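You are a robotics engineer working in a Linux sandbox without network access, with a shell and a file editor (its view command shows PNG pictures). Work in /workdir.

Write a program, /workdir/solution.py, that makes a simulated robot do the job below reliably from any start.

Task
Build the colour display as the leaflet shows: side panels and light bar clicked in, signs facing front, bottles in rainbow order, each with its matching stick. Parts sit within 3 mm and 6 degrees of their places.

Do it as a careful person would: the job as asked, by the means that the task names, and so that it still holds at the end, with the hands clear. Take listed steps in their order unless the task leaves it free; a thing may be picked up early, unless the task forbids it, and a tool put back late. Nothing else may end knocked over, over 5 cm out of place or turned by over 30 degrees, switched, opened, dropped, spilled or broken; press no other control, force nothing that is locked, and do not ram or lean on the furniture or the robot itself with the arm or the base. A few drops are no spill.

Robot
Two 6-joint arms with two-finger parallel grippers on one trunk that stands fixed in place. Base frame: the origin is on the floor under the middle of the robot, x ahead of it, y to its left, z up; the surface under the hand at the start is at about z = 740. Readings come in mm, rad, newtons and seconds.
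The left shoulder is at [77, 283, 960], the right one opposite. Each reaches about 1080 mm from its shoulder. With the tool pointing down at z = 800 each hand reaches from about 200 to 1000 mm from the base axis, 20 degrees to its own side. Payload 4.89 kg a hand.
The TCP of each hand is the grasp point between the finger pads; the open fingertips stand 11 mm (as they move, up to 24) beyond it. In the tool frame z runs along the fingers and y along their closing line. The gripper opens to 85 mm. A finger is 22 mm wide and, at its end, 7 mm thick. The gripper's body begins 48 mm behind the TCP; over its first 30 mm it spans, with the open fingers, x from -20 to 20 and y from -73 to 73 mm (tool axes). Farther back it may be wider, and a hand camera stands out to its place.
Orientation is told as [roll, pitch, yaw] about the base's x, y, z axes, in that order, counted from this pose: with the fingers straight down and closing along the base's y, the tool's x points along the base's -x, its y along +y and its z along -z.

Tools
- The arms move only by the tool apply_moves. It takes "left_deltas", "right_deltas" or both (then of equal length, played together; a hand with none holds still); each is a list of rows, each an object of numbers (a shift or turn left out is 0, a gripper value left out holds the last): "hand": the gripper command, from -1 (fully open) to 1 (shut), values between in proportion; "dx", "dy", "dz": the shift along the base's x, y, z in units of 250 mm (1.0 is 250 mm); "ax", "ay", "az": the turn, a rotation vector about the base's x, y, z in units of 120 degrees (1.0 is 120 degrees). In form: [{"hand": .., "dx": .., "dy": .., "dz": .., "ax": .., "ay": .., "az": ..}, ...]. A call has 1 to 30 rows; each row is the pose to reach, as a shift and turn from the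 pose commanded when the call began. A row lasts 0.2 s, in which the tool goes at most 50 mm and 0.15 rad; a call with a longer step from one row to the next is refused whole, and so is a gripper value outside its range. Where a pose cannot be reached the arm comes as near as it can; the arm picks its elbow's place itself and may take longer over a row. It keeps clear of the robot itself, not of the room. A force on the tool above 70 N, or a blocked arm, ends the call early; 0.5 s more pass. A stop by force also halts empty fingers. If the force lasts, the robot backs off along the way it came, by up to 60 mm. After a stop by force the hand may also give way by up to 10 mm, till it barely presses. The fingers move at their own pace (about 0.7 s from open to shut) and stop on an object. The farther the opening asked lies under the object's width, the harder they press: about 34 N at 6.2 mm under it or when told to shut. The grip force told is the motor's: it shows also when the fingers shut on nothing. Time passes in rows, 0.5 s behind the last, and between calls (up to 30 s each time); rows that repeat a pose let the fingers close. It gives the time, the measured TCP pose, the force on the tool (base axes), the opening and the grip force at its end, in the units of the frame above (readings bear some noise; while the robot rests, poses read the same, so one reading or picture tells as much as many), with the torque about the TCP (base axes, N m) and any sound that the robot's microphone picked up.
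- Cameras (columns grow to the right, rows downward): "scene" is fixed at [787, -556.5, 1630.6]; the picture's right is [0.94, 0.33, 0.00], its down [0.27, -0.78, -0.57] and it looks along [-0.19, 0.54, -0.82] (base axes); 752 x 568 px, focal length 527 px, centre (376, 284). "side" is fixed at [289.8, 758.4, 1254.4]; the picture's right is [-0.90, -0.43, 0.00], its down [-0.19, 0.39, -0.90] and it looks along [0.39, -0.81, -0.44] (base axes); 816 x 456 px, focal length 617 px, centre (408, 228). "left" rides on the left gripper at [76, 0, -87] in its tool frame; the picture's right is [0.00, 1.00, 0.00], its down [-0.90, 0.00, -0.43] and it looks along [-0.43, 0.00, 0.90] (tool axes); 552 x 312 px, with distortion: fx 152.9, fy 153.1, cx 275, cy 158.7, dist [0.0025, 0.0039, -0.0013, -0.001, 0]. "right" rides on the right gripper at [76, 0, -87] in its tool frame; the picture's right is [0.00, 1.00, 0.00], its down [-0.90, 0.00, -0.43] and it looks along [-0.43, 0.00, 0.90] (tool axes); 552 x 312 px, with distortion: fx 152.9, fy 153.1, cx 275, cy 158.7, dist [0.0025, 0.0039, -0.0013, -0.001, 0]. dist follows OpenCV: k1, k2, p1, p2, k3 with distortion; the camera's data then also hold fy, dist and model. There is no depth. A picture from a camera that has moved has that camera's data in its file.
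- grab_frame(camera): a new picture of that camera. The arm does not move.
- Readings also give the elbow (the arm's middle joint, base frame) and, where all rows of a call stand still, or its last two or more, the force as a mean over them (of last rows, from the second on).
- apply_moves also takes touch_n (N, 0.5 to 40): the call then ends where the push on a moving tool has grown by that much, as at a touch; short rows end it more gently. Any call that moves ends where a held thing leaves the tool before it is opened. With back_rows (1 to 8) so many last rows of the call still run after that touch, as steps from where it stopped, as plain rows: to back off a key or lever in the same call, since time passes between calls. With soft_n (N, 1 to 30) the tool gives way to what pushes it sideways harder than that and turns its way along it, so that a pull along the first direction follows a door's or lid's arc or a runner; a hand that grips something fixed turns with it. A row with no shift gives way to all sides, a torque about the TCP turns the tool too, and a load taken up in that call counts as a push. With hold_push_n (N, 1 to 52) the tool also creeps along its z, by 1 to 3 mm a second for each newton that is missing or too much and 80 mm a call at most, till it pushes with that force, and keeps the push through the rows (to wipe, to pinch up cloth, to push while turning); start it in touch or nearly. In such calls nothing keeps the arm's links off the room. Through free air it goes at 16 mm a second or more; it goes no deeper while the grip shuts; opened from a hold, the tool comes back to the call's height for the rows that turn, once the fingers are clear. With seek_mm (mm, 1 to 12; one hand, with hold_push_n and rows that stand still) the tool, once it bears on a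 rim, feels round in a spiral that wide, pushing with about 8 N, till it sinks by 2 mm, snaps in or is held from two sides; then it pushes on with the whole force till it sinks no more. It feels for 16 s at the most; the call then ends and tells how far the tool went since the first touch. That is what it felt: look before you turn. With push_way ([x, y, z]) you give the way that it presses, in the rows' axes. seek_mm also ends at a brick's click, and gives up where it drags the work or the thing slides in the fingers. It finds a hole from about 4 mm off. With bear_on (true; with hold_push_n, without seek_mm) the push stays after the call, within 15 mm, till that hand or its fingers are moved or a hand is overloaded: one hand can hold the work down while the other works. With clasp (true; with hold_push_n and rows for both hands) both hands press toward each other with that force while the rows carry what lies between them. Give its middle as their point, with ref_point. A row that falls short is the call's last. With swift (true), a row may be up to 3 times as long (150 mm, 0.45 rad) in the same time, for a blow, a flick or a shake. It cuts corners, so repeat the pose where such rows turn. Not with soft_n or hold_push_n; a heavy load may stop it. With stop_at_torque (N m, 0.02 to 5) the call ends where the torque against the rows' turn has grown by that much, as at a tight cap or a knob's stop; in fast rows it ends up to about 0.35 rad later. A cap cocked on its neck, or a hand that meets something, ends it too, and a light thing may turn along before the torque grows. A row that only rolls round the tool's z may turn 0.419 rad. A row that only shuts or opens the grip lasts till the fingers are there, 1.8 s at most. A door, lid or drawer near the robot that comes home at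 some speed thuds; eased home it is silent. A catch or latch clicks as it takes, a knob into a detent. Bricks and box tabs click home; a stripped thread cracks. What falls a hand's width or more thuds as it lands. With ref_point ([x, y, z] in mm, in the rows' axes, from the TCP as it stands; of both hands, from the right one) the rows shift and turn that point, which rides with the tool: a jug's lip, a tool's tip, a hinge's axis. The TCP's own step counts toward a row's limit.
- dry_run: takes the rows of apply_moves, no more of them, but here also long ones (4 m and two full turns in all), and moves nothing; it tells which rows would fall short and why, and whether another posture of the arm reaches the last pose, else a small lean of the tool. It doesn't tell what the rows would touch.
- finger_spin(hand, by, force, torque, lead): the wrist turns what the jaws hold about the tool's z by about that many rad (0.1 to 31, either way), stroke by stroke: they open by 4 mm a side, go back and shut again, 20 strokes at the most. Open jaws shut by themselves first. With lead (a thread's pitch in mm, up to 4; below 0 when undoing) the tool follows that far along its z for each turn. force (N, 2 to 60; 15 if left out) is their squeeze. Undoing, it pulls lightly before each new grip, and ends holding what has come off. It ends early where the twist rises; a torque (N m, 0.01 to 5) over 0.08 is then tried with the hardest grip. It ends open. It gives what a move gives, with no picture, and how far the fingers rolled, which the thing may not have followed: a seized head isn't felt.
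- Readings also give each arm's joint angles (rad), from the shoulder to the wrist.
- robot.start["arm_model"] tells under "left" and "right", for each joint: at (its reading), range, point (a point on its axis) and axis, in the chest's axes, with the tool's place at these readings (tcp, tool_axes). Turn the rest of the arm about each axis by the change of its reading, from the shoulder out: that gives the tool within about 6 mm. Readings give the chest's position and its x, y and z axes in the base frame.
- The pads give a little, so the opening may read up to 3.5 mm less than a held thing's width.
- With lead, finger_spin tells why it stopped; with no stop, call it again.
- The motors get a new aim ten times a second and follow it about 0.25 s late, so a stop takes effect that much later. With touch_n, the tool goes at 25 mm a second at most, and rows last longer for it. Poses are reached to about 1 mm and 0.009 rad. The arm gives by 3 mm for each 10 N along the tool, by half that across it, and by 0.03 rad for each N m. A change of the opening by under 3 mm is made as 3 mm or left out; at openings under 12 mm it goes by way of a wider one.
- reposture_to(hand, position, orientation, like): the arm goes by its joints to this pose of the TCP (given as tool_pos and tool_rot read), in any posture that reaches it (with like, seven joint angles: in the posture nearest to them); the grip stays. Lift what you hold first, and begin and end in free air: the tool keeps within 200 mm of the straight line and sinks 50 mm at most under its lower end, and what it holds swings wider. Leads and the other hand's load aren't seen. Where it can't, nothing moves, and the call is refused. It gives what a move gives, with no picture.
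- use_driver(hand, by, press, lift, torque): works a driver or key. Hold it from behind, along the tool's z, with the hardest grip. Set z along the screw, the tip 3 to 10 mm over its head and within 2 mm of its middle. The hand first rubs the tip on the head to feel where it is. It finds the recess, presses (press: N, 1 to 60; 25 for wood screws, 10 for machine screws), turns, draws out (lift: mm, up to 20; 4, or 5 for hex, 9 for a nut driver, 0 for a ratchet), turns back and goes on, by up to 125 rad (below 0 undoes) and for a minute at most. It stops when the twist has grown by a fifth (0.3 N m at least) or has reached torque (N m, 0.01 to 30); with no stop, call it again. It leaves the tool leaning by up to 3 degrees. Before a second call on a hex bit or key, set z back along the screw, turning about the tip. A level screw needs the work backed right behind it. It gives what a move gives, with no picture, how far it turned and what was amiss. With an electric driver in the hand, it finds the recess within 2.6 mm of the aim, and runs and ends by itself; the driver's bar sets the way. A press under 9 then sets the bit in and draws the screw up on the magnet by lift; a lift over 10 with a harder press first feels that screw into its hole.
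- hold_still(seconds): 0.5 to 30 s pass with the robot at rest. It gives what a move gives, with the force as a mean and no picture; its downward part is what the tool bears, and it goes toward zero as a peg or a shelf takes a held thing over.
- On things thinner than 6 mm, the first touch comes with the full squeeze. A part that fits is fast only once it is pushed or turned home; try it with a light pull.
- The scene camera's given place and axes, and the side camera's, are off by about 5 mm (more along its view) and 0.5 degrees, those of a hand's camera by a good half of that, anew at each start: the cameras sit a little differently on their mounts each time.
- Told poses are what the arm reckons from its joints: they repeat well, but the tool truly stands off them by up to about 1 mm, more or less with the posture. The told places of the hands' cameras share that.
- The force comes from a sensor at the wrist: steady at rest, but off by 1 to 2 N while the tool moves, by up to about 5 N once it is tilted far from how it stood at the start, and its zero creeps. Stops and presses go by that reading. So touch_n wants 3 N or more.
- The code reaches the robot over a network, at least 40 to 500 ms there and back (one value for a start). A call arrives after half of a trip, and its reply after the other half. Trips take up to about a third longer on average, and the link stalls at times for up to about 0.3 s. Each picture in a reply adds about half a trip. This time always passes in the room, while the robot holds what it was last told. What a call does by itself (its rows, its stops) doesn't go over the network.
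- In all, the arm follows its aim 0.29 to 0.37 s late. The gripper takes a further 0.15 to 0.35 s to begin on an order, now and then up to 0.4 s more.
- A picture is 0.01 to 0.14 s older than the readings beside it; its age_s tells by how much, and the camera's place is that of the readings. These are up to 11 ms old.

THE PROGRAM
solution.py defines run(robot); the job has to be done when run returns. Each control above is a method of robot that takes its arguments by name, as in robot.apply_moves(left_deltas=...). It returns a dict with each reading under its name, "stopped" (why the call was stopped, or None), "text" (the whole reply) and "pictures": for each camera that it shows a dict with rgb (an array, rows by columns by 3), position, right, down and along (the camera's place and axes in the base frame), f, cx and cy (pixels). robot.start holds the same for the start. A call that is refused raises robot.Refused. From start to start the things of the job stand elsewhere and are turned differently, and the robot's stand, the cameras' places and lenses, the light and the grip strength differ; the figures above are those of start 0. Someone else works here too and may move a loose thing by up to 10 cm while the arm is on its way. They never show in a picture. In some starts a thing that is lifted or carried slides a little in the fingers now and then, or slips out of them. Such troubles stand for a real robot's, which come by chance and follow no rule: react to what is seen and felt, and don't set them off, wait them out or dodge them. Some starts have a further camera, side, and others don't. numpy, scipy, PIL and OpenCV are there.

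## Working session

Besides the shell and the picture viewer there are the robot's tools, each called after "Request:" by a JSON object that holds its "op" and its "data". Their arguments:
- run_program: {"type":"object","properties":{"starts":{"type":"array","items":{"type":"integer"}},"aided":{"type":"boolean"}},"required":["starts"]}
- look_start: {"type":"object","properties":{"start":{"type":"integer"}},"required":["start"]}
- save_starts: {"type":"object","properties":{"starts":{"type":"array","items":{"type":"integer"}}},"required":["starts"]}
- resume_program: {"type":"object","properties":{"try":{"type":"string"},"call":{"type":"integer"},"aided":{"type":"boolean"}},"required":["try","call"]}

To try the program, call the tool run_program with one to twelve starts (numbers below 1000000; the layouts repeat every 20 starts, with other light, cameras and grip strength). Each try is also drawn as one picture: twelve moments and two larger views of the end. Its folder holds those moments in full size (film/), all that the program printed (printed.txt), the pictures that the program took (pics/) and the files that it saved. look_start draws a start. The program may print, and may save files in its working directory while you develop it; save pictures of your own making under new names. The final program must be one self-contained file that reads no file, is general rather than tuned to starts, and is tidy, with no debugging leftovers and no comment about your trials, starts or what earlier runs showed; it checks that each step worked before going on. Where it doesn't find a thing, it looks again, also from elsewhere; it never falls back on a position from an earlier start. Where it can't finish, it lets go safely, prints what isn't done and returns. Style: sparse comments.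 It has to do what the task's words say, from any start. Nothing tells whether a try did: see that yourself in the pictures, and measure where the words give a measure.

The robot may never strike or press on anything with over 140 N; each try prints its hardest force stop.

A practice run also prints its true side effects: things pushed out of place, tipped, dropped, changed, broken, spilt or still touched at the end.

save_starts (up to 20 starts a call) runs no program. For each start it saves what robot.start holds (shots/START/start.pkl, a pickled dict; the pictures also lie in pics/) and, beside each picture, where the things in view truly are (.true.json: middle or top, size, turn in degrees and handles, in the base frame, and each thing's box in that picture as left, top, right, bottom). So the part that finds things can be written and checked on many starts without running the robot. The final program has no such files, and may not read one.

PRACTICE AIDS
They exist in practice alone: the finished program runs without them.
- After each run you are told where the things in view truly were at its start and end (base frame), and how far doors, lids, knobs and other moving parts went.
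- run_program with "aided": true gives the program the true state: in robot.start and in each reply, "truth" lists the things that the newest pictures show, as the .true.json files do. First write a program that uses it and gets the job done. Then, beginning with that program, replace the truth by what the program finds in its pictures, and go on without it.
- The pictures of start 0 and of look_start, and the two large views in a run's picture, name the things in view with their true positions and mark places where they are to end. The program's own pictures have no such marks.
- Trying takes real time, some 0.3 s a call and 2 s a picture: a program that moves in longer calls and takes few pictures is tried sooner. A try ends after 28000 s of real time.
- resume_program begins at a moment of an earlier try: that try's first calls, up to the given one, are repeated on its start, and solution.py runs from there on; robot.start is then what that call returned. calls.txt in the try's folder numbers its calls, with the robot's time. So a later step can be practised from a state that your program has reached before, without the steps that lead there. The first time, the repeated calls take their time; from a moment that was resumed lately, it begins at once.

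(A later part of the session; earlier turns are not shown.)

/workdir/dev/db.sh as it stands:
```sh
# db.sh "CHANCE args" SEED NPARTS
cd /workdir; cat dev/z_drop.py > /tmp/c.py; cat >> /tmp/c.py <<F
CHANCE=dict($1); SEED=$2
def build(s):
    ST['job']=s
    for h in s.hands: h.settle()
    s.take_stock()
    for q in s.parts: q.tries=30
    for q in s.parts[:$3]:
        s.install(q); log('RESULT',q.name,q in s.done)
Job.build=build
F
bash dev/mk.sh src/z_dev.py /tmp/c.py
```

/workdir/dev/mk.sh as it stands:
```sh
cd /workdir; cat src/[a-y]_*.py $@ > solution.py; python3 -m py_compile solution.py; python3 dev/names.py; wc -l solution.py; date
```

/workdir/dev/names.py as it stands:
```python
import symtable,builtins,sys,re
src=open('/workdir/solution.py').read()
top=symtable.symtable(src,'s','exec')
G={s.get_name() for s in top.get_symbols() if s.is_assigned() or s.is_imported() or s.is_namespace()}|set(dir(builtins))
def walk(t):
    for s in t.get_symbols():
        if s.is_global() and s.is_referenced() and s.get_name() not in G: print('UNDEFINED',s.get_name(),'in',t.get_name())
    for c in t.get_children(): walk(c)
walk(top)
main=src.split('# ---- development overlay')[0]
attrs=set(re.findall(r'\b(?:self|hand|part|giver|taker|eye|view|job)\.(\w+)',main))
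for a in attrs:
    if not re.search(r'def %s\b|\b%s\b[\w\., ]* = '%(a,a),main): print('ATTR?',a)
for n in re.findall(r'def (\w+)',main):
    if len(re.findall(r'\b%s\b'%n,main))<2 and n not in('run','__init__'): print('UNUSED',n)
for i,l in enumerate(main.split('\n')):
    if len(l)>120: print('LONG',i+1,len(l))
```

```bash
cd /workdir; bash dev/mk.sh; rm -rf /tmp/src_039; cp -r src /tmp/src_039; awk 'length>120' solution.py | head
```

```text
1707 solution.py
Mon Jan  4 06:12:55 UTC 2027
```

Request:
{"op": "run_program", "data": {"starts": [200,201,202,203,204,205,206,207]}}

```text
start 200: the program ran to its end; ended at 1037 s after 610 calls; force stops 0; side effects: none; picture: runs/039_start200/film.png
truly, at the start (base frame, mm): upper display shelf middle [829.0, 0.0, 756.0], turned -90.0 degrees; header sign middle [845.0, -278.0, 809.0], turned -90.0 degrees; red tester bottle middle [707.0, 210.0, 784.0], turned -115.0 degrees; orange tester bottle middle [642.0, 290.0, 784.0], turned -78.0 degrees; yellow tester bottle middle [707.0, 265.0, 784.0], turned -91.0 degrees; red tester stick middle [630.0, -333.0, 788.0], turned -90.0 degrees; orange tester stick middle [680.0, -264.0, 788.0], turned -90.0 degrees; yellow tester stick middle [630.0, -195.0, 788.0], turned -90.0 degrees; green tester bottle middle [642.0, 345.0, 784.0], turned -104.0 degrees; blue tester bottle middle [707.0, 320.0, 784.0], turned -67.0 degrees; purple tester bottle middle [642.0, 185.0, 784.0], turned -80.0 degrees; pink tester bottle middle [642.0, 235.0, 784.0], turned -93.0 degrees; green tester stick middle [630.0, -287.0, 788.0], turned -90.0 degrees; blue tester stick middle [680.0, -218.0, 788.0], turned -90.0 degrees; purple tester stick middle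 [680.0, -310.0, 788.0], turned -90.0 degrees; pink tester stick middle [630.0, -241.0, 788.0], turned -90.0 degrees
truly, at the end (base frame, mm): upper display shelf middle [737.0, 1.0, 830.0], turned -90.0 degrees; header sign middle [757.0, 1.0, 885.0], turned -90.0 degrees; red tester bottle middle [728.0, 83.0, 863.0], turned -114.0 degrees; orange tester bottle middle [728.0, 12.0, 863.0], turned -78.0 degrees; yellow tester bottle middle [728.0, -58.0, 863.0], turned -91.0 degrees; red tester stick middle [730.0, 49.0, 868.0], turned -90.0 degrees; orange tester stick middle [730.0, -21.0, 868.0], turned -90.0 degrees; yellow tester stick middle [730.0, -91.0, 868.0], turned -90.0 degrees; green tester bottle middle [672.0, 117.0, 791.0], turned -104.0 degrees; blue tester bottle middle [671.0, 47.0, 791.0], turned -67.0 degrees; purple tester bottle middle [672.0, -23.0, 791.0], turned -80.0 degrees; pink tester bottle middle [672.0, -94.0, 791.0], turned -93.0 degrees; green tester stick middle [673.0, 84.0, 795.0], turned -90.0 degrees; blue tester stick middle [672.0, 14.0, 795.0], turned -90.0 degrees; purple tester stick middle [673.0, -56.0, 795.0], turned -90.0 degrees; pink tester stick middle [673.0, -126.0, 795.0], turned -90.0 degrees
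The display is built.

start 201: the program ran to its end; ended at 1055 s after 607 calls; force stops 0; side effects: none; picture: runs/039_start201/film.png
truly, at the start (base frame, mm): upper display shelf middle [829.0, -50.0, 756.0], turned -90.0 degrees; header sign middle [845.0, -328.0, 809.0], turned -90.0 degrees; red tester bottle middle [707.0, 160.0, 784.0], turned -115.0 degrees; orange tester bottle middle [642.0, 240.0, 784.0], turned -78.0 degrees; yellow tester bottle middle [707.0, 215.0, 784.0], turned -91.0 degrees; red tester stick middle [630.0, -383.0, 788.0], turned -90.0 degrees; orange tester stick middle [680.0, -314.0, 788.0], turned -90.0 degrees; yellow tester stick middle [630.0, -245.0, 788.0], turned -90.0 degrees; green tester bottle middle [642.0, 295.0, 784.0], turned -104.0 degrees; blue tester bottle middle [707.0, 270.0, 784.0], turned -67.0 degrees; purple tester bottle middle [642.0, 135.0, 784.0], turned -80.0 degrees; pink tester bottle middle [642.0, 185.0, 784.0], turned -93.0 degrees; green tester stick middle [630.0, -337.0, 788.0], turned -90.0 degrees; blue tester stick middle [680.0, -268.0, 788.0], turned -90.0 degrees; purple tester stick middle [680.0, -360.0, 788.0], turned -90.0 degrees; pink tester stick middle [630.0, -291.0, 788.0], turned -90.0 degrees
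truly, at the end (base frame, mm): upper display shelf middle [737.0, -50.0, 830.0], turned -90.0 degrees; header sign middle [756.0, -51.0, 885.0], turned -90.0 degrees; red tester bottle middle [728.0, 31.0, 863.0], turned -116.0 degrees; orange tester bottle middle [728.0, -38.0, 863.0], turned -78.0 degrees; yellow tester bottle middle [728.0, -109.0, 863.0], turned -92.0 degrees; red tester stick middle [729.0, -1.0, 868.0], turned -90.0 degrees; orange tester stick middle [729.0, -72.0, 868.0], turned -90.0 degrees; yellow tester stick middle [729.0, -142.0, 868.0], turned -90.0 degrees; green tester bottle middle [671.0, 67.0, 791.0], turned -104.0 degrees; blue tester bottle middle [671.0, -3.0, 791.0], turned -68.0 degrees; purple tester bottle middle [670.0, -73.0, 791.0], turned -80.0 degrees; pink tester bottle middle [671.0, -143.0, 791.0], turned -93.0 degrees; green tester stick middle [673.0, 34.0, 795.0], turned -90.0 degrees; blue tester stick middle [672.0, -36.0, 795.0], turned -90.0 degrees; purple tester stick middle [672.0, -106.0, 795.0], turned -90.0 degrees; pink tester stick middle [672.0, -176.0, 795.0], turned -90.0 degrees
The display is built.

start 202: the program ran to its end; ended at 1442 s after 734 calls; force stops 0; side effects: none; picture: runs/039_start202/film.png
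truly, at the start (base frame, mm): upper display shelf middle [836.0, 83.0, 756.0], turned 78.0 degrees; header sign middle [845.0, -228.0, 809.0], turned -90.0 degrees; red tester bottle middle [707.0, 260.0, 784.0], turned -115.0 degrees; orange tester bottle middle [642.0, 340.0, 784.0], turned -78.0 degrees; yellow tester bottle middle [707.0, 315.0, 784.0], turned -91.0 degrees; red tester stick middle [630.0, -283.0, 788.0], turned -90.0 degrees; orange tester stick middle [680.0, -214.0, 788.0], turned -90.0 degrees; yellow tester stick middle [630.0, -145.0, 788.0], turned -90.0 degrees; green tester bottle middle [642.0, 395.0, 784.0], turned -104.0 degrees; blue tester bottle middle [707.0, 370.0, 784.0], turned -67.0 degrees; purple tester bottle middle [642.0, 235.0, 784.0], turned -80.0 degrees; pink tester bottle middle [642.0, 285.0, 784.0], turned -93.0 degrees; green tester stick middle [630.0, -237.0, 788.0], turned -90.0 degrees; blue tester stick middle [680.0, -168.0, 788.0], turned -90.0 degrees; purple tester stick middle [680.0, -260.0, 788.0], turned -90.0 degrees; pink tester stick middle [630.0, -191.0, 788.0], turned -90.0 degrees
truly, at the end (base frame, mm): upper display shelf middle [737.0, 49.0, 830.0], turned -90.0 degrees; header sign middle [756.0, 49.0, 885.0], turned -90.0 degrees; red tester bottle middle [728.0, 131.0, 863.0], turned -115.0 degrees; orange tester bottle middle [727.0, 62.0, 863.0], turned -78.0 degrees; yellow tester bottle middle [727.0, -9.0, 863.0], turned -91.0 degrees; red tester stick middle [729.0, 98.0, 868.0], turned -90.0 degrees; orange tester stick middle [729.0, 29.0, 868.0], turned -90.0 degrees; yellow tester stick middle [729.0, -41.0, 868.0], turned -90.0 degrees; green tester bottle middle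 [671.0, 167.0, 791.0], turned -104.0 degrees; blue tester bottle middle [672.0, 97.0, 791.0], turned -67.0 degrees; purple tester bottle middle [672.0, 27.0, 791.0], turned -80.0 degrees; pink tester bottle middle [671.0, -44.0, 791.0], turned -93.0 degrees; green tester stick middle [673.0, 134.0, 795.0], turned -90.0 degrees; blue tester stick middle [672.0, 64.0, 795.0], turned -90.0 degrees; purple tester stick middle [672.0, -7.0, 795.0], turned -90.0 degrees; pink tester stick middle [672.0, -77.0, 795.0], turned -90.0 degrees
The display is built.

start 203: the program ran to its end; ended at 1619 s after 823 calls; force stops 0; side effects: display tester orange on the floor; picture: runs/039_start203/film.png
truly, at the start (base frame, mm): upper display shelf middle [779.0, -50.0, 756.0], turned -90.0 degrees; header sign middle [795.0, -328.0, 809.0], turned -90.0 degrees; red tester bottle middle [657.0, 160.0, 784.0], turned -115.0 degrees; orange tester bottle middle [592.0, 240.0, 784.0], turned -78.0 degrees; yellow tester bottle middle [657.0, 215.0, 784.0], turned -91.0 degrees; red tester stick middle [580.0, -383.0, 788.0], turned -90.0 degrees; orange tester stick middle [630.0, -314.0, 788.0], turned -90.0 degrees; yellow tester stick middle [580.0, -245.0, 788.0], turned -90.0 degrees; green tester bottle middle [592.0, 295.0, 784.0], turned -104.0 degrees; blue tester bottle middle [657.0, 270.0, 784.0], turned -67.0 degrees; purple tester bottle middle [592.0, 135.0, 784.0], turned -80.0 degrees; pink tester bottle middle [592.0, 185.0, 784.0], turned -93.0 degrees; green tester stick middle [580.0, -337.0, 788.0], turned -90.0 degrees; blue tester stick middle [630.0, -268.0, 788.0], turned -90.0 degrees; purple tester stick middle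 [630.0, -360.0, 788.0], turned -90.0 degrees; pink tester stick middle [580.0, -291.0, 788.0], turned -90.0 degrees
truly, at the end (base frame, mm): upper display shelf middle [686.0, -50.0, 830.0], turned -90.0 degrees; header sign middle [705.0, -51.0, 885.0], turned -90.0 degrees; red tester bottle middle [677.0, 32.0, 863.0], turned -116.0 degrees; orange tester bottle middle [166.0, -329.0, 13.0], turned 145.0 degrees; yellow tester bottle middle [677.0, -109.0, 863.0], turned -92.0 degrees; red tester stick middle [679.0, -1.0, 868.0], turned -90.0 degrees; orange tester stick middle [678.0, -71.0, 868.0], turned -90.0 degrees; yellow tester stick middle [678.0, -141.0, 868.0], turned -90.0 degrees; green tester bottle middle [621.0, 66.0, 791.0], turned -105.0 degrees; blue tester bottle middle [621.0, -3.0, 791.0], turned -68.0 degrees; purple tester bottle middle [621.0, -72.0, 791.0], turned -80.0 degrees; pink tester bottle middle [620.0, -143.0, 791.0], turned -93.0 degrees; green tester stick middle [622.0, 34.0, 795.0], turned -90.0 degrees; blue tester stick middle [623.0, -36.0, 795.0], turned -91.0 degrees; purple tester stick middle [622.0, -107.0, 795.0], turned -92.0 degrees; pink tester stick middle [622.0, -176.0, 795.0], turned -90.0 degrees
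shelf: it left the fingers
orange bottle: it left the fingers
orange bottle: it isn't to be seen
orange bottle: it isn't to be seen
orange bottle: it isn't to be seen
orange bottle: it isn't to be seen
orange bottle: it isn't to be seen
orange bottle: it isn't to be seen
Not done: orange bottle

start 204: the program ran to its end; ended at 2407 s after 1018 calls; force stops 2, the hardest at 70 N; side effects: none; picture: runs/039_start204/film.png
truly, at the start (base frame, mm): upper display shelf middle [679.0, -100.0, 756.0], turned -90.0 degrees; header sign middle [695.0, -378.0, 809.0], turned -90.0 degrees; red tester bottle middle [557.0, 110.0, 784.0], turned -115.0 degrees; orange tester bottle middle [492.0, 190.0, 784.0], turned -78.0 degrees; yellow tester bottle middle [557.0, 165.0, 784.0], turned -91.0 degrees; red tester stick middle [480.0, -433.0, 788.0], turned -90.0 degrees; orange tester stick middle [530.0, -364.0, 788.0], turned -90.0 degrees; yellow tester stick middle [480.0, -295.0, 788.0], turned -90.0 degrees; green tester bottle middle [492.0, 245.0, 784.0], turned -104.0 degrees; blue tester bottle middle [557.0, 220.0, 784.0], turned -67.0 degrees; purple tester bottle middle [492.0, 85.0, 784.0], turned -80.0 degrees; pink tester bottle middle [492.0, 135.0, 784.0], turned -93.0 degrees; green tester stick middle [480.0, -387.0, 788.0], turned -90.0 degrees; blue tester stick middle [530.0, -318.0, 788.0], turned -90.0 degrees; purple tester stick middle [530.0, -410.0, 788.0], turned -90.0 degrees; pink tester stick middle [480.0, -341.0, 788.0], turned -90.0 degrees
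truly, at the end (base frame, mm): upper display shelf middle [586.0, -99.0, 830.0], turned -90.0 degrees; header sign middle [676.0, -122.0, 751.0], turned -91.0 degrees; red tester bottle middle [577.0, -17.0, 863.0], turned -115.0 degrees; orange tester bottle middle [578.0, -87.0, 863.0], turned -78.0 degrees; yellow tester bottle middle [578.0, -158.0, 863.0], turned -91.0 degrees; red tester stick middle [579.0, -51.0, 868.0], turned -90.0 degrees; orange tester stick middle [580.0, -121.0, 868.0], turned -90.0 degrees; yellow tester stick middle [579.0, -190.0, 868.0], turned -90.0 degrees; green tester bottle middle [522.0, 17.0, 791.0], turned -105.0 degrees; blue tester bottle middle [521.0, -52.0, 791.0], turned -66.0 degrees; purple tester bottle middle [522.0, -123.0, 791.0], turned -79.0 degrees; pink tester bottle middle [520.0, -193.0, 791.0], turned -98.0 degrees; green tester stick middle [523.0, -16.0, 795.0], turned -90.0 degrees; blue tester stick middle [524.0, -86.0, 795.0], turned -90.0 degrees; purple tester stick middle [522.0, -156.0, 795.0], turned -90.0 degrees; pink tester stick middle [522.0, -226.0, 795.0], turned -90.0 degrees
header sign: it is out of reach
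header sign: it is out of reach
header sign: it is out of reach
header sign: it is out of reach
header sign: it is out of reach
header sign: it is out of reach
header sign: it had to be drawn to where there is more room
header sign: it had to be drawn to where there is more room
header sign: it had to be drawn to where there is more room
header sign: it had to be drawn to where there is more room
header sign: it had to be drawn to where there is more room
header sign: it had to be drawn to where there is more room
header sign: it had to be drawn to where there is more room
header sign: it had to be drawn to where there is more room
Not done: header sign

start 205: the program ran to its end; ended at 2131 s after 841 calls; force stops 0; side effects: none; picture: runs/039_start205/film.png
truly, at the start (base frame, mm): upper display shelf middle [729.0, -50.0, 756.0], turned -90.0 degrees; header sign middle [745.0, -328.0, 809.0], turned -90.0 degrees; red tester bottle middle [607.0, 160.0, 784.0], turned -115.0 degrees; orange tester bottle middle [542.0, 240.0, 784.0], turned -78.0 degrees; yellow tester bottle middle [607.0, 215.0, 784.0], turned -91.0 degrees; red tester stick middle [530.0, -383.0, 788.0], turned -90.0 degrees; orange tester stick middle [580.0, -314.0, 788.0], turned -90.0 degrees; yellow tester stick middle [530.0, -245.0, 788.0], turned -90.0 degrees; green tester bottle middle [542.0, 295.0, 784.0], turned -104.0 degrees; blue tester bottle middle [607.0, 270.0, 784.0], turned -67.0 degrees; purple tester bottle middle [542.0, 135.0, 784.0], turned -80.0 degrees; pink tester bottle middle [542.0, 185.0, 784.0], turned -93.0 degrees; green tester stick middle [530.0, -337.0, 788.0], turned -90.0 degrees; blue tester stick middle [580.0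, -268.0, 788.0], turned -90.0 degrees; purple tester stick middle [580.0, -360.0, 788.0], turned -90.0 degrees; pink tester stick middle [530.0, -291.0, 788.0], turned -90.0 degrees
truly, at the end (base frame, mm): upper display shelf middle [711.0, 4.0, 756.0], turned -90.0 degrees; header sign middle [745.0, -328.0, 809.0], turned -90.0 degrees; red tester bottle middle [607.0, 160.0, 784.0], turned -115.0 degrees; orange tester bottle middle [542.0, 240.0, 784.0], turned -78.0 degrees; yellow tester bottle middle [607.0, 215.0, 784.0], turned -91.0 degrees; red tester stick middle [531.0, -383.0, 788.0], turned -90.0 degrees; orange tester stick middle [581.0, -314.0, 788.0], turned -90.0 degrees; yellow tester stick middle [531.0, -245.0, 788.0], turned -90.0 degrees; green tester bottle middle [571.0, 66.0, 791.0], turned -105.0 degrees; blue tester bottle middle [572.0, -3.0, 791.0], turned -67.0 degrees; purple tester bottle middle [571.0, -73.0, 791.0], turned -80.0 degrees; pink tester bottle middle [572.0, -143.0, 791.0], turned -94.0 degrees; green tester stick middle [573.0, 34.0, 795.0], turned -90.0 degrees; blue tester stick middle [572.0, -36.0, 795.0], turned -90.0 degrees; purple tester stick middle [573.0, -106.0, 795.0], turned -90.0 degrees; pink tester stick middle [572.0, -176.0, 795.0], turned -90.0 degrees
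shelf: the fingers met something
shelf: the fingers met something
shelf: the fingers met something
shelf: the fingers met something
shelf: the fingers met something
shelf: the fingers met something
shelf: the fingers met something
shelf: the fingers met something
shelf: the fingers met something
shelf: the fingers met something
shelf: the fingers met something
shelf: the fingers met something
shelf: the fingers met something
shelf: the fingers met something
shelf: the fingers met something
shelf: the fingers met something
shelf: the fingers met something
shelf: the fingers met something
shelf: the fingers met something
shelf: the fingers met something
shelf: the fingers met something
Not done: shelf, header sign, red bottle, orange bottle, yellow bottle, red stick, orange stick, yellow stick

start 206: the program ran to its end; ended at 1081 s after 581 calls; force stops 0; side effects: none; picture: runs/039_start206/film.png
truly, at the start (base frame, mm): upper display shelf middle [729.0, -150.0, 756.0], turned -90.0 degrees; header sign middle [745.0, -428.0, 809.0], turned -90.0 degrees; red tester bottle middle [607.0, 60.0, 784.0], turned -115.0 degrees; orange tester bottle middle [542.0, 140.0, 784.0], turned -78.0 degrees; yellow tester bottle middle [607.0, 115.0, 784.0], turned -91.0 degrees; red tester stick middle [531.0, -483.0, 788.0], turned -90.0 degrees; orange tester stick middle [580.0, -414.0, 788.0], turned -90.0 degrees; yellow tester stick middle [530.0, -345.0, 788.0], turned -90.0 degrees; green tester bottle middle [542.0, 195.0, 784.0], turned -104.0 degrees; blue tester bottle middle [607.0, 170.0, 784.0], turned -67.0 degrees; purple tester bottle middle [542.0, 35.0, 784.0], turned -80.0 degrees; pink tester bottle middle [542.0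, 85.0, 784.0], turned -93.0 degrees; green tester stick middle [531.0, -437.0, 788.0], turned -90.0 degrees; blue tester stick middle [580.0, -368.0, 788.0], turned -90.0 degrees; purple tester stick middle [581.0, -460.0, 788.0], turned -90.0 degrees; pink tester stick middle [530.0, -391.0, 788.0], turned -90.0 degrees
truly, at the end (base frame, mm): upper display shelf middle [637.0, -150.0, 830.0], turned -90.0 degrees; header sign middle [656.0, -150.0, 885.0], turned -90.0 degrees; red tester bottle middle [629.0, -68.0, 863.0], turned -116.0 degrees; orange tester bottle middle [628.0, -138.0, 863.0], turned -78.0 degrees; yellow tester bottle middle [628.0, -209.0, 863.0], turned -91.0 degrees; red tester stick middle [629.0, -101.0, 868.0], turned -90.0 degrees; orange tester stick middle [629.0, -170.0, 868.0], turned -90.0 degrees; yellow tester stick middle [629.0, -241.0, 868.0], turned -90.0 degrees; green tester bottle middle [571.0, -33.0, 791.0], turned -104.0 degrees; blue tester bottle middle [572.0, -103.0, 791.0], turned -66.0 degrees; purple tester bottle middle [572.0, -172.0, 791.0], turned -80.0 degrees; pink tester bottle middle [572.0, -243.0, 791.0], turned -93.0 degrees; green tester stick middle [573.0, -66.0, 795.0], turned -90.0 degrees; blue tester stick middle [573.0, -136.0, 795.0], turned -90.0 degrees; purple tester stick middle [573.0, -206.0, 795.0], turned -90.0 degrees; pink tester stick middle [573.0, -276.0, 795.0], turned -90.0 degrees
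The display is built.

start 207: the program ran to its end; ended at 1060 s after 584 calls; force stops 0; side effects: none; picture: runs/039_start207/film.png
truly, at the start (base frame, mm): upper display shelf middle [779.0, 0.0, 756.0], turned -90.0 degrees; header sign middle [795.0, -278.0, 809.0], turned -90.0 degrees; red tester bottle middle [657.0, 210.0, 784.0], turned -115.0 degrees; orange tester bottle middle [592.0, 290.0, 784.0], turned -78.0 degrees; yellow tester bottle middle [657.0, 265.0, 784.0], turned -91.0 degrees; red tester stick middle [580.0, -333.0, 788.0], turned -90.0 degrees; orange tester stick middle [630.0, -264.0, 788.0], turned -90.0 degrees; yellow tester stick middle [580.0, -195.0, 788.0], turned -90.0 degrees; green tester bottle middle [592.0, 345.0, 784.0], turned -104.0 degrees; blue tester bottle middle [657.0, 320.0, 784.0], turned -67.0 degrees; purple tester bottle middle [592.0, 185.0, 784.0], turned -80.0 degrees; pink tester bottle middle [592.0, 235.0, 784.0], turned -93.0 degrees; green tester stick middle [580.0, -287.0, 788.0], turned -90.0 degrees; blue tester stick middle [630.0, -218.0, 788.0], turned -90.0 degrees; purple tester stick middle [630.0, -310.0, 788.0], turned -90.0 degrees; pink tester stick middle [580.0, -241.0, 788.0], turned -90.0 degrees
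truly, at the end (base frame, mm): upper display shelf middle [687.0, 0.0, 830.0], turned -90.0 degrees; header sign middle [706.0, 0.0, 885.0], turned -90.0 degrees; red tester bottle middle [678.0, 82.0, 863.0], turned -115.0 degrees; orange tester bottle middle [678.0, 12.0, 863.0], turned -78.0 degrees; yellow tester bottle middle [677.0, -59.0, 863.0], turned -92.0 degrees; red tester stick middle [680.0, 49.0, 868.0], turned -90.0 degrees; orange tester stick middle [679.0, -21.0, 868.0], turned -90.0 degrees; yellow tester stick middle [678.0, -91.0, 868.0], turned -89.0 degrees; green tester bottle middle [622.0, 117.0, 791.0], turned -104.0 degrees; blue tester bottle middle [621.0, 47.0, 791.0], turned -68.0 degrees; purple tester bottle middle [622.0, -23.0, 791.0], turned -80.0 degrees; pink tester bottle middle [622.0, -93.0, 791.0], turned -93.0 degrees; green tester stick middle [623.0, 84.0, 795.0], turned -90.0 degrees; blue tester stick middle [623.0, 14.0, 795.0], turned -90.0 degrees; purple tester stick middle [623.0, -56.0, 795.0], turned -90.0 degrees; pink tester stick middle [622.0, -126.0, 795.0], turned -90.0 degrees
The display is built.
```

View /workdir/runs/039_start205/film.png

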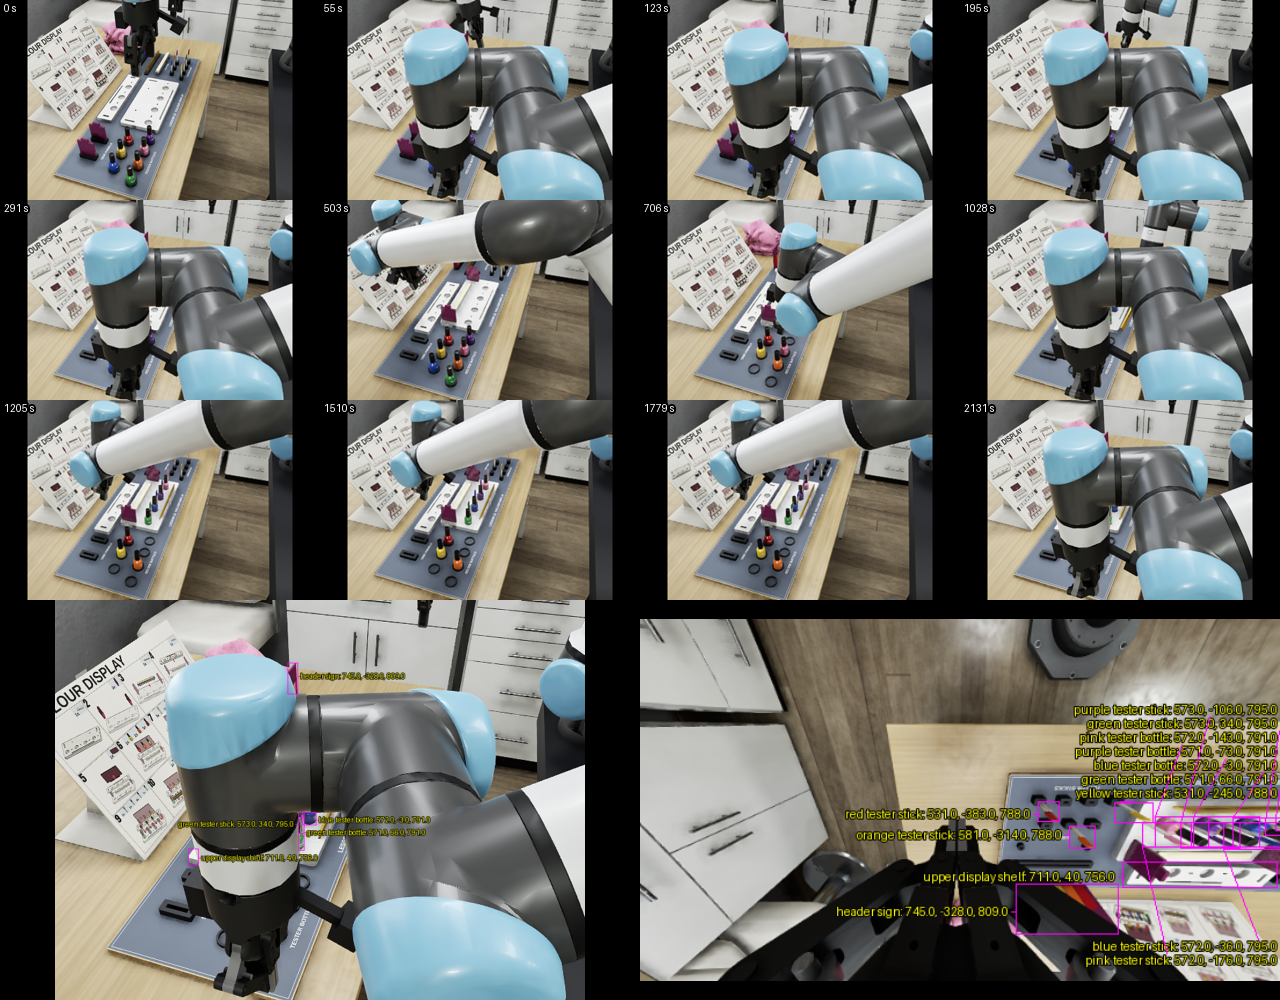

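View /workdir/runs/039_start204/film.png

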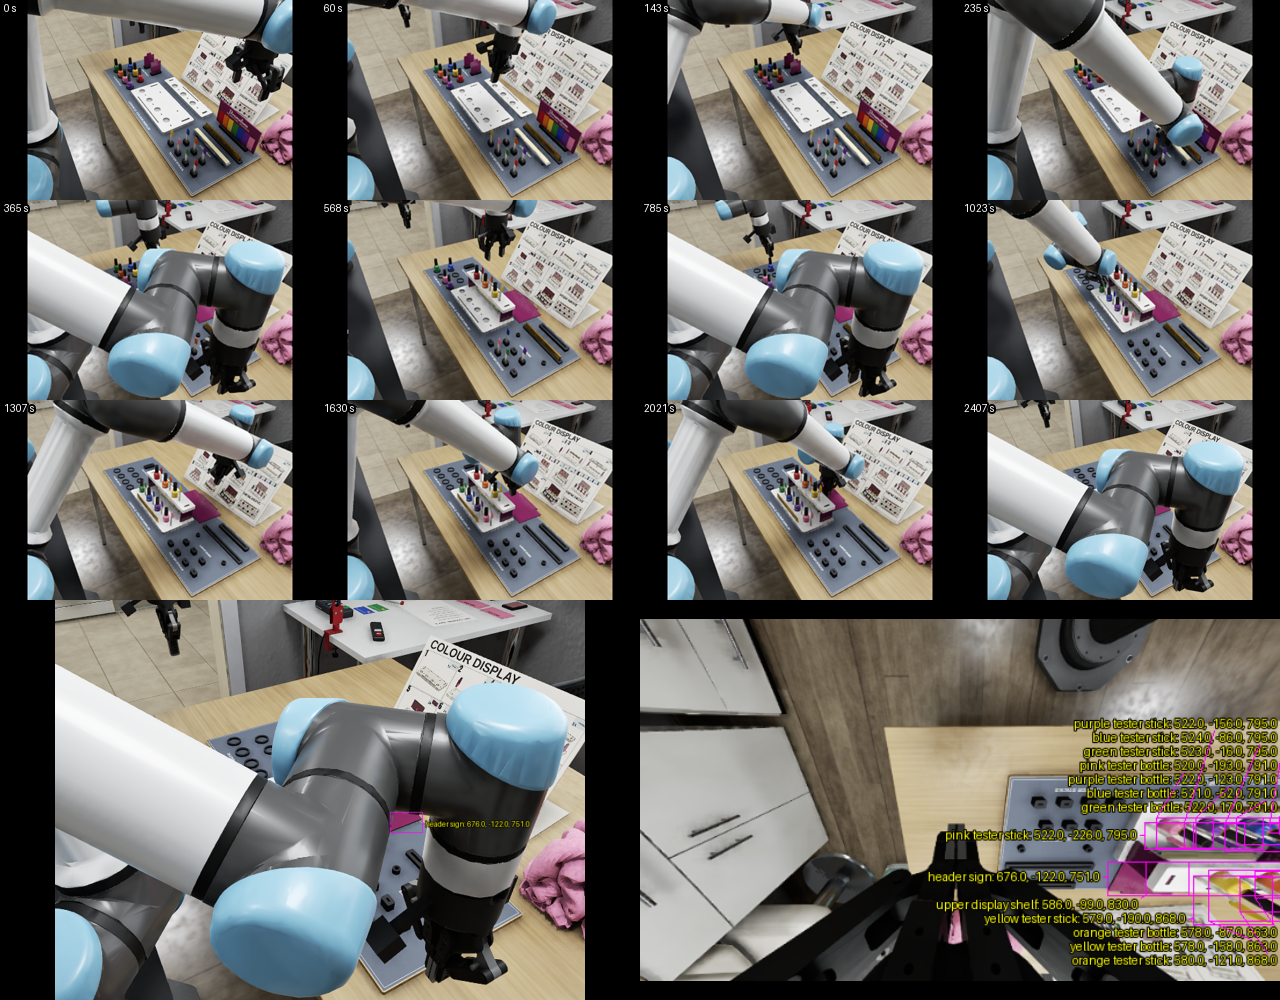

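```bash
cd /workdir; ls runs/039_start205 runs/039_start205/pics | head -20; sed -n 1,3p runs/039_start205/calls.txt | cut -c1-300; sed -n 150,175p runs/039_start205/calls.txt | cut -c1-250
```

```text
runs/039_start205:
calls.txt
film
film.png
pics
printed.txt
solution.py

runs/039_start205/pics:
000_left.json
000_left.png
000_right.json
000_right.png
000_scene.json
000_scene.png
000_side.json
000_side.png
006_left.json
006_left.png
009_left.json
1 1.2 s reposture_to
2 2.2 s reposture_to
3 6.2 s apply_moves
150 361.5 s apply_moves
151 361.6 s grab_frame
152 363.1 s apply_moves
153 365.9 s apply_moves
154 367.2 s apply_moves
155 368.2 s reposture_to
156 372.9 s apply_moves
157 372.9 s grab_frame
158 375.6 s apply_moves
159 375.7 s grab_frame
160 380.4 s apply_moves
161 380.5 s grab_frame
162 385.2 s apply_moves
163 385.3 s grab_frame
164 415.4 s dry_run
165 417.9 s apply_moves
166 418.0 s grab_frame
167 422.7 s apply_moves
168 422.8 s grab_frame
169 424.3 s apply_moves
170 427.1 s apply_moves
171 428.5 s apply_moves
172 429.5 s reposture_to
173 434.1 s apply_moves
174 434.2 s grab_frame
175 436.9 s apply_moves
```

```bash
cd /workdir; cat dev/z_drop.py; cat dev/rs.sh; cat dev/l.sh; sed -i 's/q.tries=30/q.tries=${4:-30}/' dev/db.sh; bash dev/db.sh "" 0 7 3
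```

```text
# deliberate drops
DROP=dict(rng=None,left={},now=False,bad={})
_put=Job.put
def put(s,hand):
    if DROP['rng'] is None: DROP['rng']=np.random.default_rng(SEED+int(abs(s.base.pose[0,3])*1e4)%100000)
    p=hand.part; again=p in DROP['left']
    if not again: DROP['left'][p]=int(CHANCE.get(type(p).__name__,0)+DROP['rng'].random())
    if again: log('RECOVERED',p.name,err(p)); DROP['bad'][p]=0
    if DROP['left'][p]>0:
        if again:
            G=moved(p.home@hand.grip,22*UP)
            if not hand.reaches(moved(G,60*UP),G): G=moved(G,(-60,-.3*G[1,3],25))
            s.travel(hand,G,exact=False); hand.source=hand.pose
        DROP['left'][p]-=1; DROP['now']=True
    return _put(s,hand)
Job.put=put
_follow=Hand.follow
def follow(s,path,exact=True):
    if not(DROP['now'] and s.part): return _follow(s,path,exact)
    DROP['now']=False; k=int(DROP['rng'].integers(1,max(2,min(len(path)-4,16)))); path=path[:k+4]; rows=s.rows(path)
    for r in rows[s.side+'_deltas'][k:]: r['hand']=1-(s.width+5)/42.5
    p=s.part; s.part=None; r=s.robot.apply_moves(**rows); s.aim=path[-1]; s.opening=s.width+5; s.read(r); p.pose=moved(s.pose@inv(s.grip),.3*gap(s.pose,s.source)[0]); log('DROP',p.name,rel(p))
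    raise Failed('dropped')
Hand.follow=follow
_mount=Job.mount
def mount(s,p):
    DROP['bad'][p]=DROP['bad'].get(p,0)+1
    if DROP['bad'][p]>4: return False
    return _mount(s,p)
Job.mount=mount
# rs.sh RUN "part name" "CHANCE args" SEED [python list of part names]
cd /workdir; cat dev/z_drop.py > /tmp/b.py; cat >> /tmp/b.py <<F
CHANCE=dict($3); SEED=$4
def body(s,P):
    for n in ${5:-['$2']}:
        for q in s.parts: q.tries=30
        s.install(P[n])
        log('RESULT',n,P[n] in s.done)
F
python3 dev/res.py $1 $(grep -m1 "MOUNT $2" runs/$1/log.txt | cut -d' ' -f1) /tmp/b.py
# l.sh RUN T0 T1 [exclude-regex]
awk -v a=$2 -v b=$3 '$1>=a && $1<=b' /workdir/runs/$1/log.txt | grep -v -E "${4:-zzzz}" | sed -E 's/ +/ /g; s/\[ /[/g; s/ \]/]/g; s/<run_path>.Failed: //; s/.attempt., .safe., .mount., //; s/([0-9])\.([] ])/\1\2/g; s/-0([] ])/0\1/g' | cut -c1-170
1834 solution.py
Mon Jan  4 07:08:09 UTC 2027
```

Request:
{"op": "run_program", "data": {"starts": [203,204,205], "aided": true}}

```text
start 203: the program ran to its end; ended at 362 s after 185 calls; force stops 0; side effects: none; picture: runs/040_start203/film.png
truly, at the start (base frame, mm): upper display shelf middle [779.0, -50.0, 756.0], turned -90.0 degrees; header sign middle [795.0, -328.0, 809.0], turned -90.0 degrees; red tester bottle middle [657.0, 160.0, 784.0], turned -115.0 degrees; orange tester bottle middle [592.0, 240.0, 784.0], turned -78.0 degrees; yellow tester bottle middle [657.0, 215.0, 784.0], turned -91.0 degrees; red tester stick middle [580.0, -383.0, 788.0], turned -90.0 degrees; orange tester stick middle [630.0, -314.0, 788.0], turned -90.0 degrees; yellow tester stick middle [580.0, -245.0, 788.0], turned -90.0 degrees; green tester bottle middle [592.0, 295.0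, 784.0], turned -104.0 degrees; blue tester bottle middle [657.0, 270.0, 784.0], turned -67.0 degrees; purple tester bottle middle [592.0, 135.0, 784.0], turned -80.0 degrees; pink tester bottle middle [592.0, 185.0, 784.0], turned -93.0 degrees; green tester stick middle [580.0, -337.0, 788.0], turned -90.0 degrees; blue tester stick middle [630.0, -268.0, 788.0], turned -90.0 degrees; purple tester stick middle [630.0, -360.0, 788.0], turned -90.0 degrees; pink tester stick middle [580.0, -291.0, 788.0], turned -90.0 degrees
truly, at the end (base frame, mm): upper display shelf middle [687.0, -50.0, 830.0], turned -90.0 degrees; header sign middle [706.0, -50.0, 885.0], turned -90.0 degrees; red tester bottle middle [678.0, 32.0, 863.0], turned -114.0 degrees; orange tester bottle middle [679.0, -38.0, 863.0], turned -77.0 degrees; yellow tester bottle middle [657.0, 215.0, 784.0], turned -91.0 degrees; red tester stick middle [580.0, -383.0, 788.0], turned -90.0 degrees; orange tester stick middle [630.0, -314.0, 788.0], turned -90.0 degrees; yellow tester stick middle [580.0, -245.0, 788.0], turned -90.0 degrees; green tester bottle middle [592.0, 295.0, 784.0], turned -104.0 degrees; blue tester bottle middle [657.0, 270.0, 784.0], turned -67.0 degrees; purple tester bottle middle [592.0, 135.0, 784.0], turned -80.0 degrees; pink tester bottle middle [592.0, 185.0, 784.0], turned -93.0 degrees; green tester stick middle [580.0, -337.0, 788.0], turned -90.0 degrees; blue tester stick middle [630.0, -268.0, 788.0], turned -90.0 degrees; purple tester stick middle [630.0, -360.0, 788.0], turned -90.0 degrees; pink tester stick middle [580.0, -291.0, 788.0], turned -90.0 degrees
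Not done: yellow bottle, red stick, orange stick, yellow stick, green bottle, blue bottle, purple bottle, pink bottle, green stick, blue stick, purple stick, pink stick, front sign

start 204: the program ran to its end; ended at 465 s after 224 calls; force stops 0; side effects: none; picture: runs/040_start204/film.png
truly, at the start (base frame, mm): upper display shelf middle [679.0, -100.0, 756.0], turned -90.0 degrees; header sign middle [695.0, -378.0, 809.0], turned -90.0 degrees; red tester bottle middle [557.0, 110.0, 784.0], turned -115.0 degrees; orange tester bottle middle [492.0, 190.0, 784.0], turned -78.0 degrees; yellow tester bottle middle [557.0, 165.0, 784.0], turned -91.0 degrees; red tester stick middle [480.0, -433.0, 788.0], turned -90.0 degrees; orange tester stick middle [530.0, -364.0, 788.0], turned -90.0 degrees; yellow tester stick middle [480.0, -295.0, 788.0], turned -90.0 degrees; green tester bottle middle [492.0, 245.0, 784.0], turned -104.0 degrees; blue tester bottle middle [557.0, 220.0, 784.0], turned -67.0 degrees; purple tester bottle middle [492.0, 85.0, 784.0], turned -80.0 degrees; pink tester bottle middle [492.0, 135.0, 784.0], turned -93.0 degrees; green tester stick middle [480.0, -387.0, 788.0], turned -90.0 degrees; blue tester stick middle [530.0, -318.0, 788.0], turned -90.0 degrees; purple tester stick middle [530.0, -410.0, 788.0], turned -90.0 degrees; pink tester stick middle [480.0, -341.0, 788.0], turned -90.0 degrees
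truly, at the end (base frame, mm): upper display shelf middle [587.0, -99.0, 830.0], turned -90.0 degrees; header sign middle [600.0, -99.0, 885.0], turned -90.0 degrees; red tester bottle middle [577.0, -17.0, 863.0], turned -115.0 degrees; orange tester bottle middle [578.0, -88.0, 863.0], turned -78.0 degrees; yellow tester bottle middle [557.0, 165.0, 784.0], turned -91.0 degrees; red tester stick middle [481.0, -433.0, 788.0], turned -90.0 degrees; orange tester stick middle [531.0, -364.0, 788.0], turned -90.0 degrees; yellow tester stick middle [481.0, -295.0, 788.0], turned -90.0 degrees; green tester bottle middle [492.0, 245.0, 784.0], turned -104.0 degrees; blue tester bottle middle [557.0, 220.0, 784.0], turned -67.0 degrees; purple tester bottle middle [492.0, 85.0, 784.0], turned -80.0 degrees; pink tester bottle middle [492.0, 135.0, 784.0], turned -93.0 degrees; green tester stick middle [481.0, -387.0, 788.0], turned -90.0 degrees; blue tester stick middle [531.0, -318.0, 788.0], turned -90.0 degrees; purple tester stick middle [531.0, -410.0, 788.0], turned -90.0 degrees; pink tester stick middle [481.0, -341.0, 788.0], turned -90.0 degrees
Not done: header sign, yellow bottle, red stick, orange stick, yellow stick, green bottle, blue bottle, purple bottle, pink bottle, green stick, blue stick, purple stick, pink stick, front sign

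start 205: the program ran to its end; ended at 367 s after 191 calls; force stops 0; side effects: none; picture: runs/040_start205/film.png
truly, at the start (base frame, mm): upper display shelf middle [729.0, -50.0, 756.0], turned -90.0 degrees; header sign middle [745.0, -328.0, 809.0], turned -90.0 degrees; red tester bottle middle [607.0, 160.0, 784.0], turned -115.0 degrees; orange tester bottle middle [542.0, 240.0, 784.0], turned -78.0 degrees; yellow tester bottle middle [607.0, 215.0, 784.0], turned -91.0 degrees; red tester stick middle [530.0, -383.0, 788.0], turned -90.0 degrees; orange tester stick middle [580.0, -314.0, 788.0], turned -90.0 degrees; yellow tester stick middle [530.0, -245.0, 788.0], turned -90.0 degrees; green tester bottle middle [542.0, 295.0, 784.0], turned -104.0 degrees; blue tester bottle middle [607.0, 270.0, 784.0], turned -67.0 degrees; purple tester bottle middle [542.0, 135.0, 784.0], turned -80.0 degrees; pink tester bottle middle [542.0, 185.0, 784.0], turned -93.0 degrees; green tester stick middle [530.0, -337.0, 788.0], turned -90.0 degrees; blue tester stick middle [580.0, -268.0, 788.0], turned -90.0 degrees; purple tester stick middle [580.0, -360.0, 788.0], turned -90.0 degrees; pink tester stick middle [530.0, -291.0, 788.0], turned -90.0 degrees
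truly, at the end (base frame, mm): upper display shelf middle [638.0, -50.0, 830.0], turned -90.0 degrees; header sign middle [657.0, -50.0, 885.0], turned -90.0 degrees; red tester bottle middle [628.0, 32.0, 863.0], turned -115.0 degrees; orange tester bottle middle [629.0, -39.0, 863.0], turned -78.0 degrees; yellow tester bottle middle [607.0, 215.0, 784.0], turned -91.0 degrees; red tester stick middle [530.0, -383.0, 788.0], turned -90.0 degrees; orange tester stick middle [580.0, -314.0, 788.0], turned -90.0 degrees; yellow tester stick middle [530.0, -245.0, 788.0], turned -90.0 degrees; green tester bottle middle [542.0, 295.0, 784.0], turned -104.0 degrees; blue tester bottle middle [607.0, 270.0, 784.0], turned -67.0 degrees; purple tester bottle middle [542.0, 135.0, 784.0], turned -80.0 degrees; pink tester bottle middle [542.0, 185.0, 784.0], turned -93.0 degrees; green tester stick middle [530.0, -337.0, 788.0], turned -90.0 degrees; blue tester stick middle [580.0, -268.0, 788.0], turned -90.0 degrees; purple tester stick middle [580.0, -360.0, 788.0], turned -90.0 degrees; pink tester stick middle [530.0, -291.0, 788.0], turned -90.0 degrees
Not done: yellow bottle, red stick, orange stick, yellow stick, green bottle, blue bottle, purple bottle, pink bottle, green stick, blue stick, purple stick, pink stick, front sign
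```

```bash
cd /workdir; t=$(grep -m1 "MOUNT header" runs/040_start204/log.txt | cut -d' ' -f1); bash dev/l.sh 040_start204 $t 420 'fit |search' | head -70
```

```text
344 CHECK shelf True [0.5 0.2 0 0.2 0 0] ERR [0.2 0.4 -0.3] tilt 0/0.2
344 RESULT shelf True
344 MOUNT header sign [147.6 -278.8 1.7 0 0.2 0]
365 GRIP right header sign 4.2 [149.2 -278.8 1.8 -0.2 -0.8 0.1] [0.2 0 100 0.8 -0.2 90] ERR [0.8 -0.1 -0.8] tilt 0/0.8
377 DAB header sign [0 0] [0.5 -0.1 7.3 0 -0.3 -0.1] [0.1 -0.7 0.5] ERR [0.5 0.1 -0.4] tilt 1/0.3
380 DAB header sign [0 0.6] [0.1 0 7.8 -0.1 -0.3 -0.1] [0.4 -1.7 0.4] ERR [0.1 -0.7 0.1] tilt 1/0.3
383 DAB header sign [0 1] [0.2 2 8 0.1 -0.2 -0.1] [0.7 -0.3 1] ERR [0.3 0.1 -1.7] tilt 1/0.3
386 DAB header sign [0 0.8] [0.2 0.2 6.7 0 -0.2 -0.1] [0.3 -0.6 0.9] ERR [0.3 -0.6 -1] tilt 1/0.3
388 LETGO header sign [0.4 -0.3 -0.4 -0.6 -0.3 -0.1] [0.1 0.8 4.8] ERR [0.4 -0.4 -1.1] tilt 1/0.5
390 MOVED header sign [-3 0 0] -90.0 3
392 MOVED header sign [-3 0 0] -90.0 6
393 CHECK header sign True [0.3 0.4 0 -0.4 -6.2 -0.2] ERR [0.3 0.1 -1] tilt 6/6.2
393 RESULT header sign True
393 MOUNT red bottle [10.7 210.2 0.1 0.2 -0.3 -0.1]
414 GRIP left red bottle 15.2 [10.3 210.1 -0.3 0.1 0 -0.1] [-2.1 0 68.8 -0.1 -10 0] ERR [-0.1 -0.3 -0.3] tilt 1/0.1
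```

```bash
cd /workdir; cat runs/039_start204/printed.txt | head -30; sed -n 105,190p runs/039_start204/calls.txt | awk '{printf "%s:%s:%s ", $1,$2,substr($4,1,4)}'; ls runs/039_start204/pics | grep png | sed -n 40,80p | tr '\n' ' '; cat dev/pics.py; cat dev/res.py
```

```text
header sign: it is out of reach
header sign: it is out of reach
header sign: it is out of reach
header sign: it is out of reach
header sign: it is out of reach
header sign: it is out of reach
header sign: it had to be drawn to where there is more room
header sign: it had to be drawn to where there is more room
header sign: it had to be drawn to where there is more room
header sign: it had to be drawn to where there is more room
header sign: it had to be drawn to where there is more room
header sign: it had to be drawn to where there is more room
header sign: it had to be drawn to where there is more room
header sign: it had to be drawn to where there is more room
Not done: header sign
105:247.7:appl 106:249.3:appl 107:250.4:repo 108:253.4:appl 109:255.9:appl 110:258.4:appl 111:259.9:appl 112:261.1:repo 113:261.4:grab 114:262.0:dry_ 115:266.7:appl 116:267.1:grab 117:272.0:appl 118:272.4:grab 119:274.1:appl 120:276.9:appl 121:279.0:appl 122:279.3:grab 123:281.3:appl 124:284.1:appl 125:284.4:grab 126:285.9:appl 127:287.0:appl 128:291.4:appl 129:292.9:appl 130:294.6:appl 131:295.8:repo 132:296.1:grab 133:296.7:dry_ 134:304.7:appl 135:305.1:grab 136:310.6:appl 137:311.0:grab 138:312.6:appl 139:315.3:appl 140:317.0:appl 141:318.8:appl 142:322.8:appl 143:323.1:grab 144:324.4:appl 145:325.6:appl 146:329.5:appl 147:331.5:appl 148:333.5:appl 149:335.3:appl 150:336.4:repo 151:336.8:grab 152:342.1:appl 153:342.5:dry_ 154:347.1:appl 155:347.5:grab 156:351.0:appl 157:351.4:grab 158:353.1:appl 159:355.6:appl 160:357.4:appl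 161:359.1:appl 162:362.4:appl 163:362.7:grab 164:364.3:appl 165:365.5:appl 166:369.6:appl 167:371.3:appl 168:373.0:appl 169:374.1:repo 170:374.5:grab 171:375.1:dry_ 172:378.5:appl 173:378.9:grab 174:382.0:appl 175:382.3:grab 176:383.9:appl 177:386.4:appl 178:387.9:appl 179:389.6:appl 180:394.4:appl 181:394.7:grab 182:396.2:appl 183:397.4:appl 184:401.4:appl 185:402.9:appl 186:404.6:appl 187:405.8:repo 188:406.1:grab 189:411.1:appl 190:411.6:dry_ 1027_right.png 1029_right.png 1031_right.png 1033_right.png 1036_right.png 1038_right.png 1040_right.png 1042_right.png 1051_right.png 1053_right.png 1055_right.png 1057_right.png 1059_right.png 1061_right.png 1063_right.png 1065_right.png 1076_left.png 1078_left.png 1081_right.png 1083_right.png 111_left.png 116_right.png 118_right.png 125_right.png 139_right.png 142_right.png 144_right.png 149_right.png 152_right.png 160_right.png 163_right.png 166_right.png 172_right.png 181_right.png 186_left.png 188_left.png 194_left.png 202_left.png 205_left.png 207_left.png 214_left.png from h import *
V=load2(sys.argv[1]); R=[list(map(float,a.split('-'))) for a in sys.argv[2:]]
ims=[]
for k,v in V.items():
    if any(a<v.t<b for a,b in R):
        im=v.rgb[::-1,::-1].copy(); cv2.putText(im,'%d t%d'%(k,v.t),(2,14),0,.5,(255,255,0)); ims.append(im)
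save('a',tile(ims,3))
"""usage: res.py RUN TIME BODYFILE -> builds solution.py that restores the job at the first picture at/after TIME and runs body(job)"""
import sys,pickle,base64,subprocess,re
run,t,body=sys.argv[1],float(sys.argv[2]),sys.argv[3]
S=pickle.load(open(f'/workdir/runs/{run}/shots.pkl','rb'))
i=[k for k,p in enumerate(S) if p['t']>=t][0]; p=S[i]
calls=[l.split() for l in open(f'/workdir/runs/{run}/calls.txt') if 'grab_frame' in l]
print('shot',i,'t',p['t'],'call',min(calls,key=lambda c:abs(float(c[1])-p['t'])))
import os; F=pickle.load(open('/workdir/runs/%s/shots.pkl'%os.environ.get('FIRST',run),'rb'))
st=dict(poses={k:None if T is None else T.tolist() for k,T in p['poses'].items()},first={k:None if T is None else T.tolist() for k,T in F[22]['poses'].items()},mounts={k:(m.tolist(),b.tolist()) for k,(m,b) in p['mounts'].items()},truth=p['truth'],blob=base64.b64encode(pickle.dumps({k:F[k] for k in (7,8,9,10,11,17,18,19,20,21)})).decode())
open('/tmp/z_res.py','w').write('''
SAVED=%r
def build(s):
    ST['job']=s; ST['truth']={t['name']:t for t in SAVED['truth']}
    for q in [s.base]+s.parts: q.pose=None if SAVED['poses'][q.name] is None else np.array(SAVED['poses'][q.name]); q.found=q.pose is not None and norm(q.pose[:3,3]-np.array(SAVED['first'][q.name])[:3,3])<5
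    for q in s.parts:
        q.home=np.array(SAVED['first'][q.name])
        if isinstance(q.holder,Shape): s.holders.append((q.holder,np.array(SAVED['first'][q.name])))
        if q.pose is not None and q.in_seat(): s.done.add(q)
    s.board=[(BOARD,np.array(SAVED['first']['base']))]
    for h in s.hands:
        h.mount,h.balance=map(np.array,SAVED['mounts'][h.side]); h.opening=h.width; h.settle()
    H={h.side:h for h in s.hands}; F=pickle.loads(__import__('base64').b64decode(SAVED['blob'])); vs=[]
    for k in (7,8,9,10,11,17,18,19,20,21):
        p=F[k]; p['rgb']=cv2.imdecode(np.frombuffer(p['rgb'],np.uint8),1)[...,::-1]; vs.append(View(p,H[p['cam']],[(gripper(round(w)),P) for P,w in p['hands'].values()]))
    s.first_sight=vs,[(q.shape,np.array(SAVED['first'][q.name])) for q in [s.base]+s.parts]
    body(s,{q.name:q for q in s.parts})
Job.build=build
_hi=Hand.__init__
def hi(s,robot,side):
    robot.start.setdefault('arm_model',{'left':{'point':[[77,283,960]]},'right':{'point':[[77,-283,960]]}})
    if side+'_tool_pos' not in robot.start: robot.start.update(robot.hold_still(seconds=0.5))
    _hi(s,robot,side)
Hand.__init__=hi
'''%st+open(body).read())
subprocess.run(['bash','dev/mk.sh','src/z_dev.py','/tmp/z_res.py'])
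```

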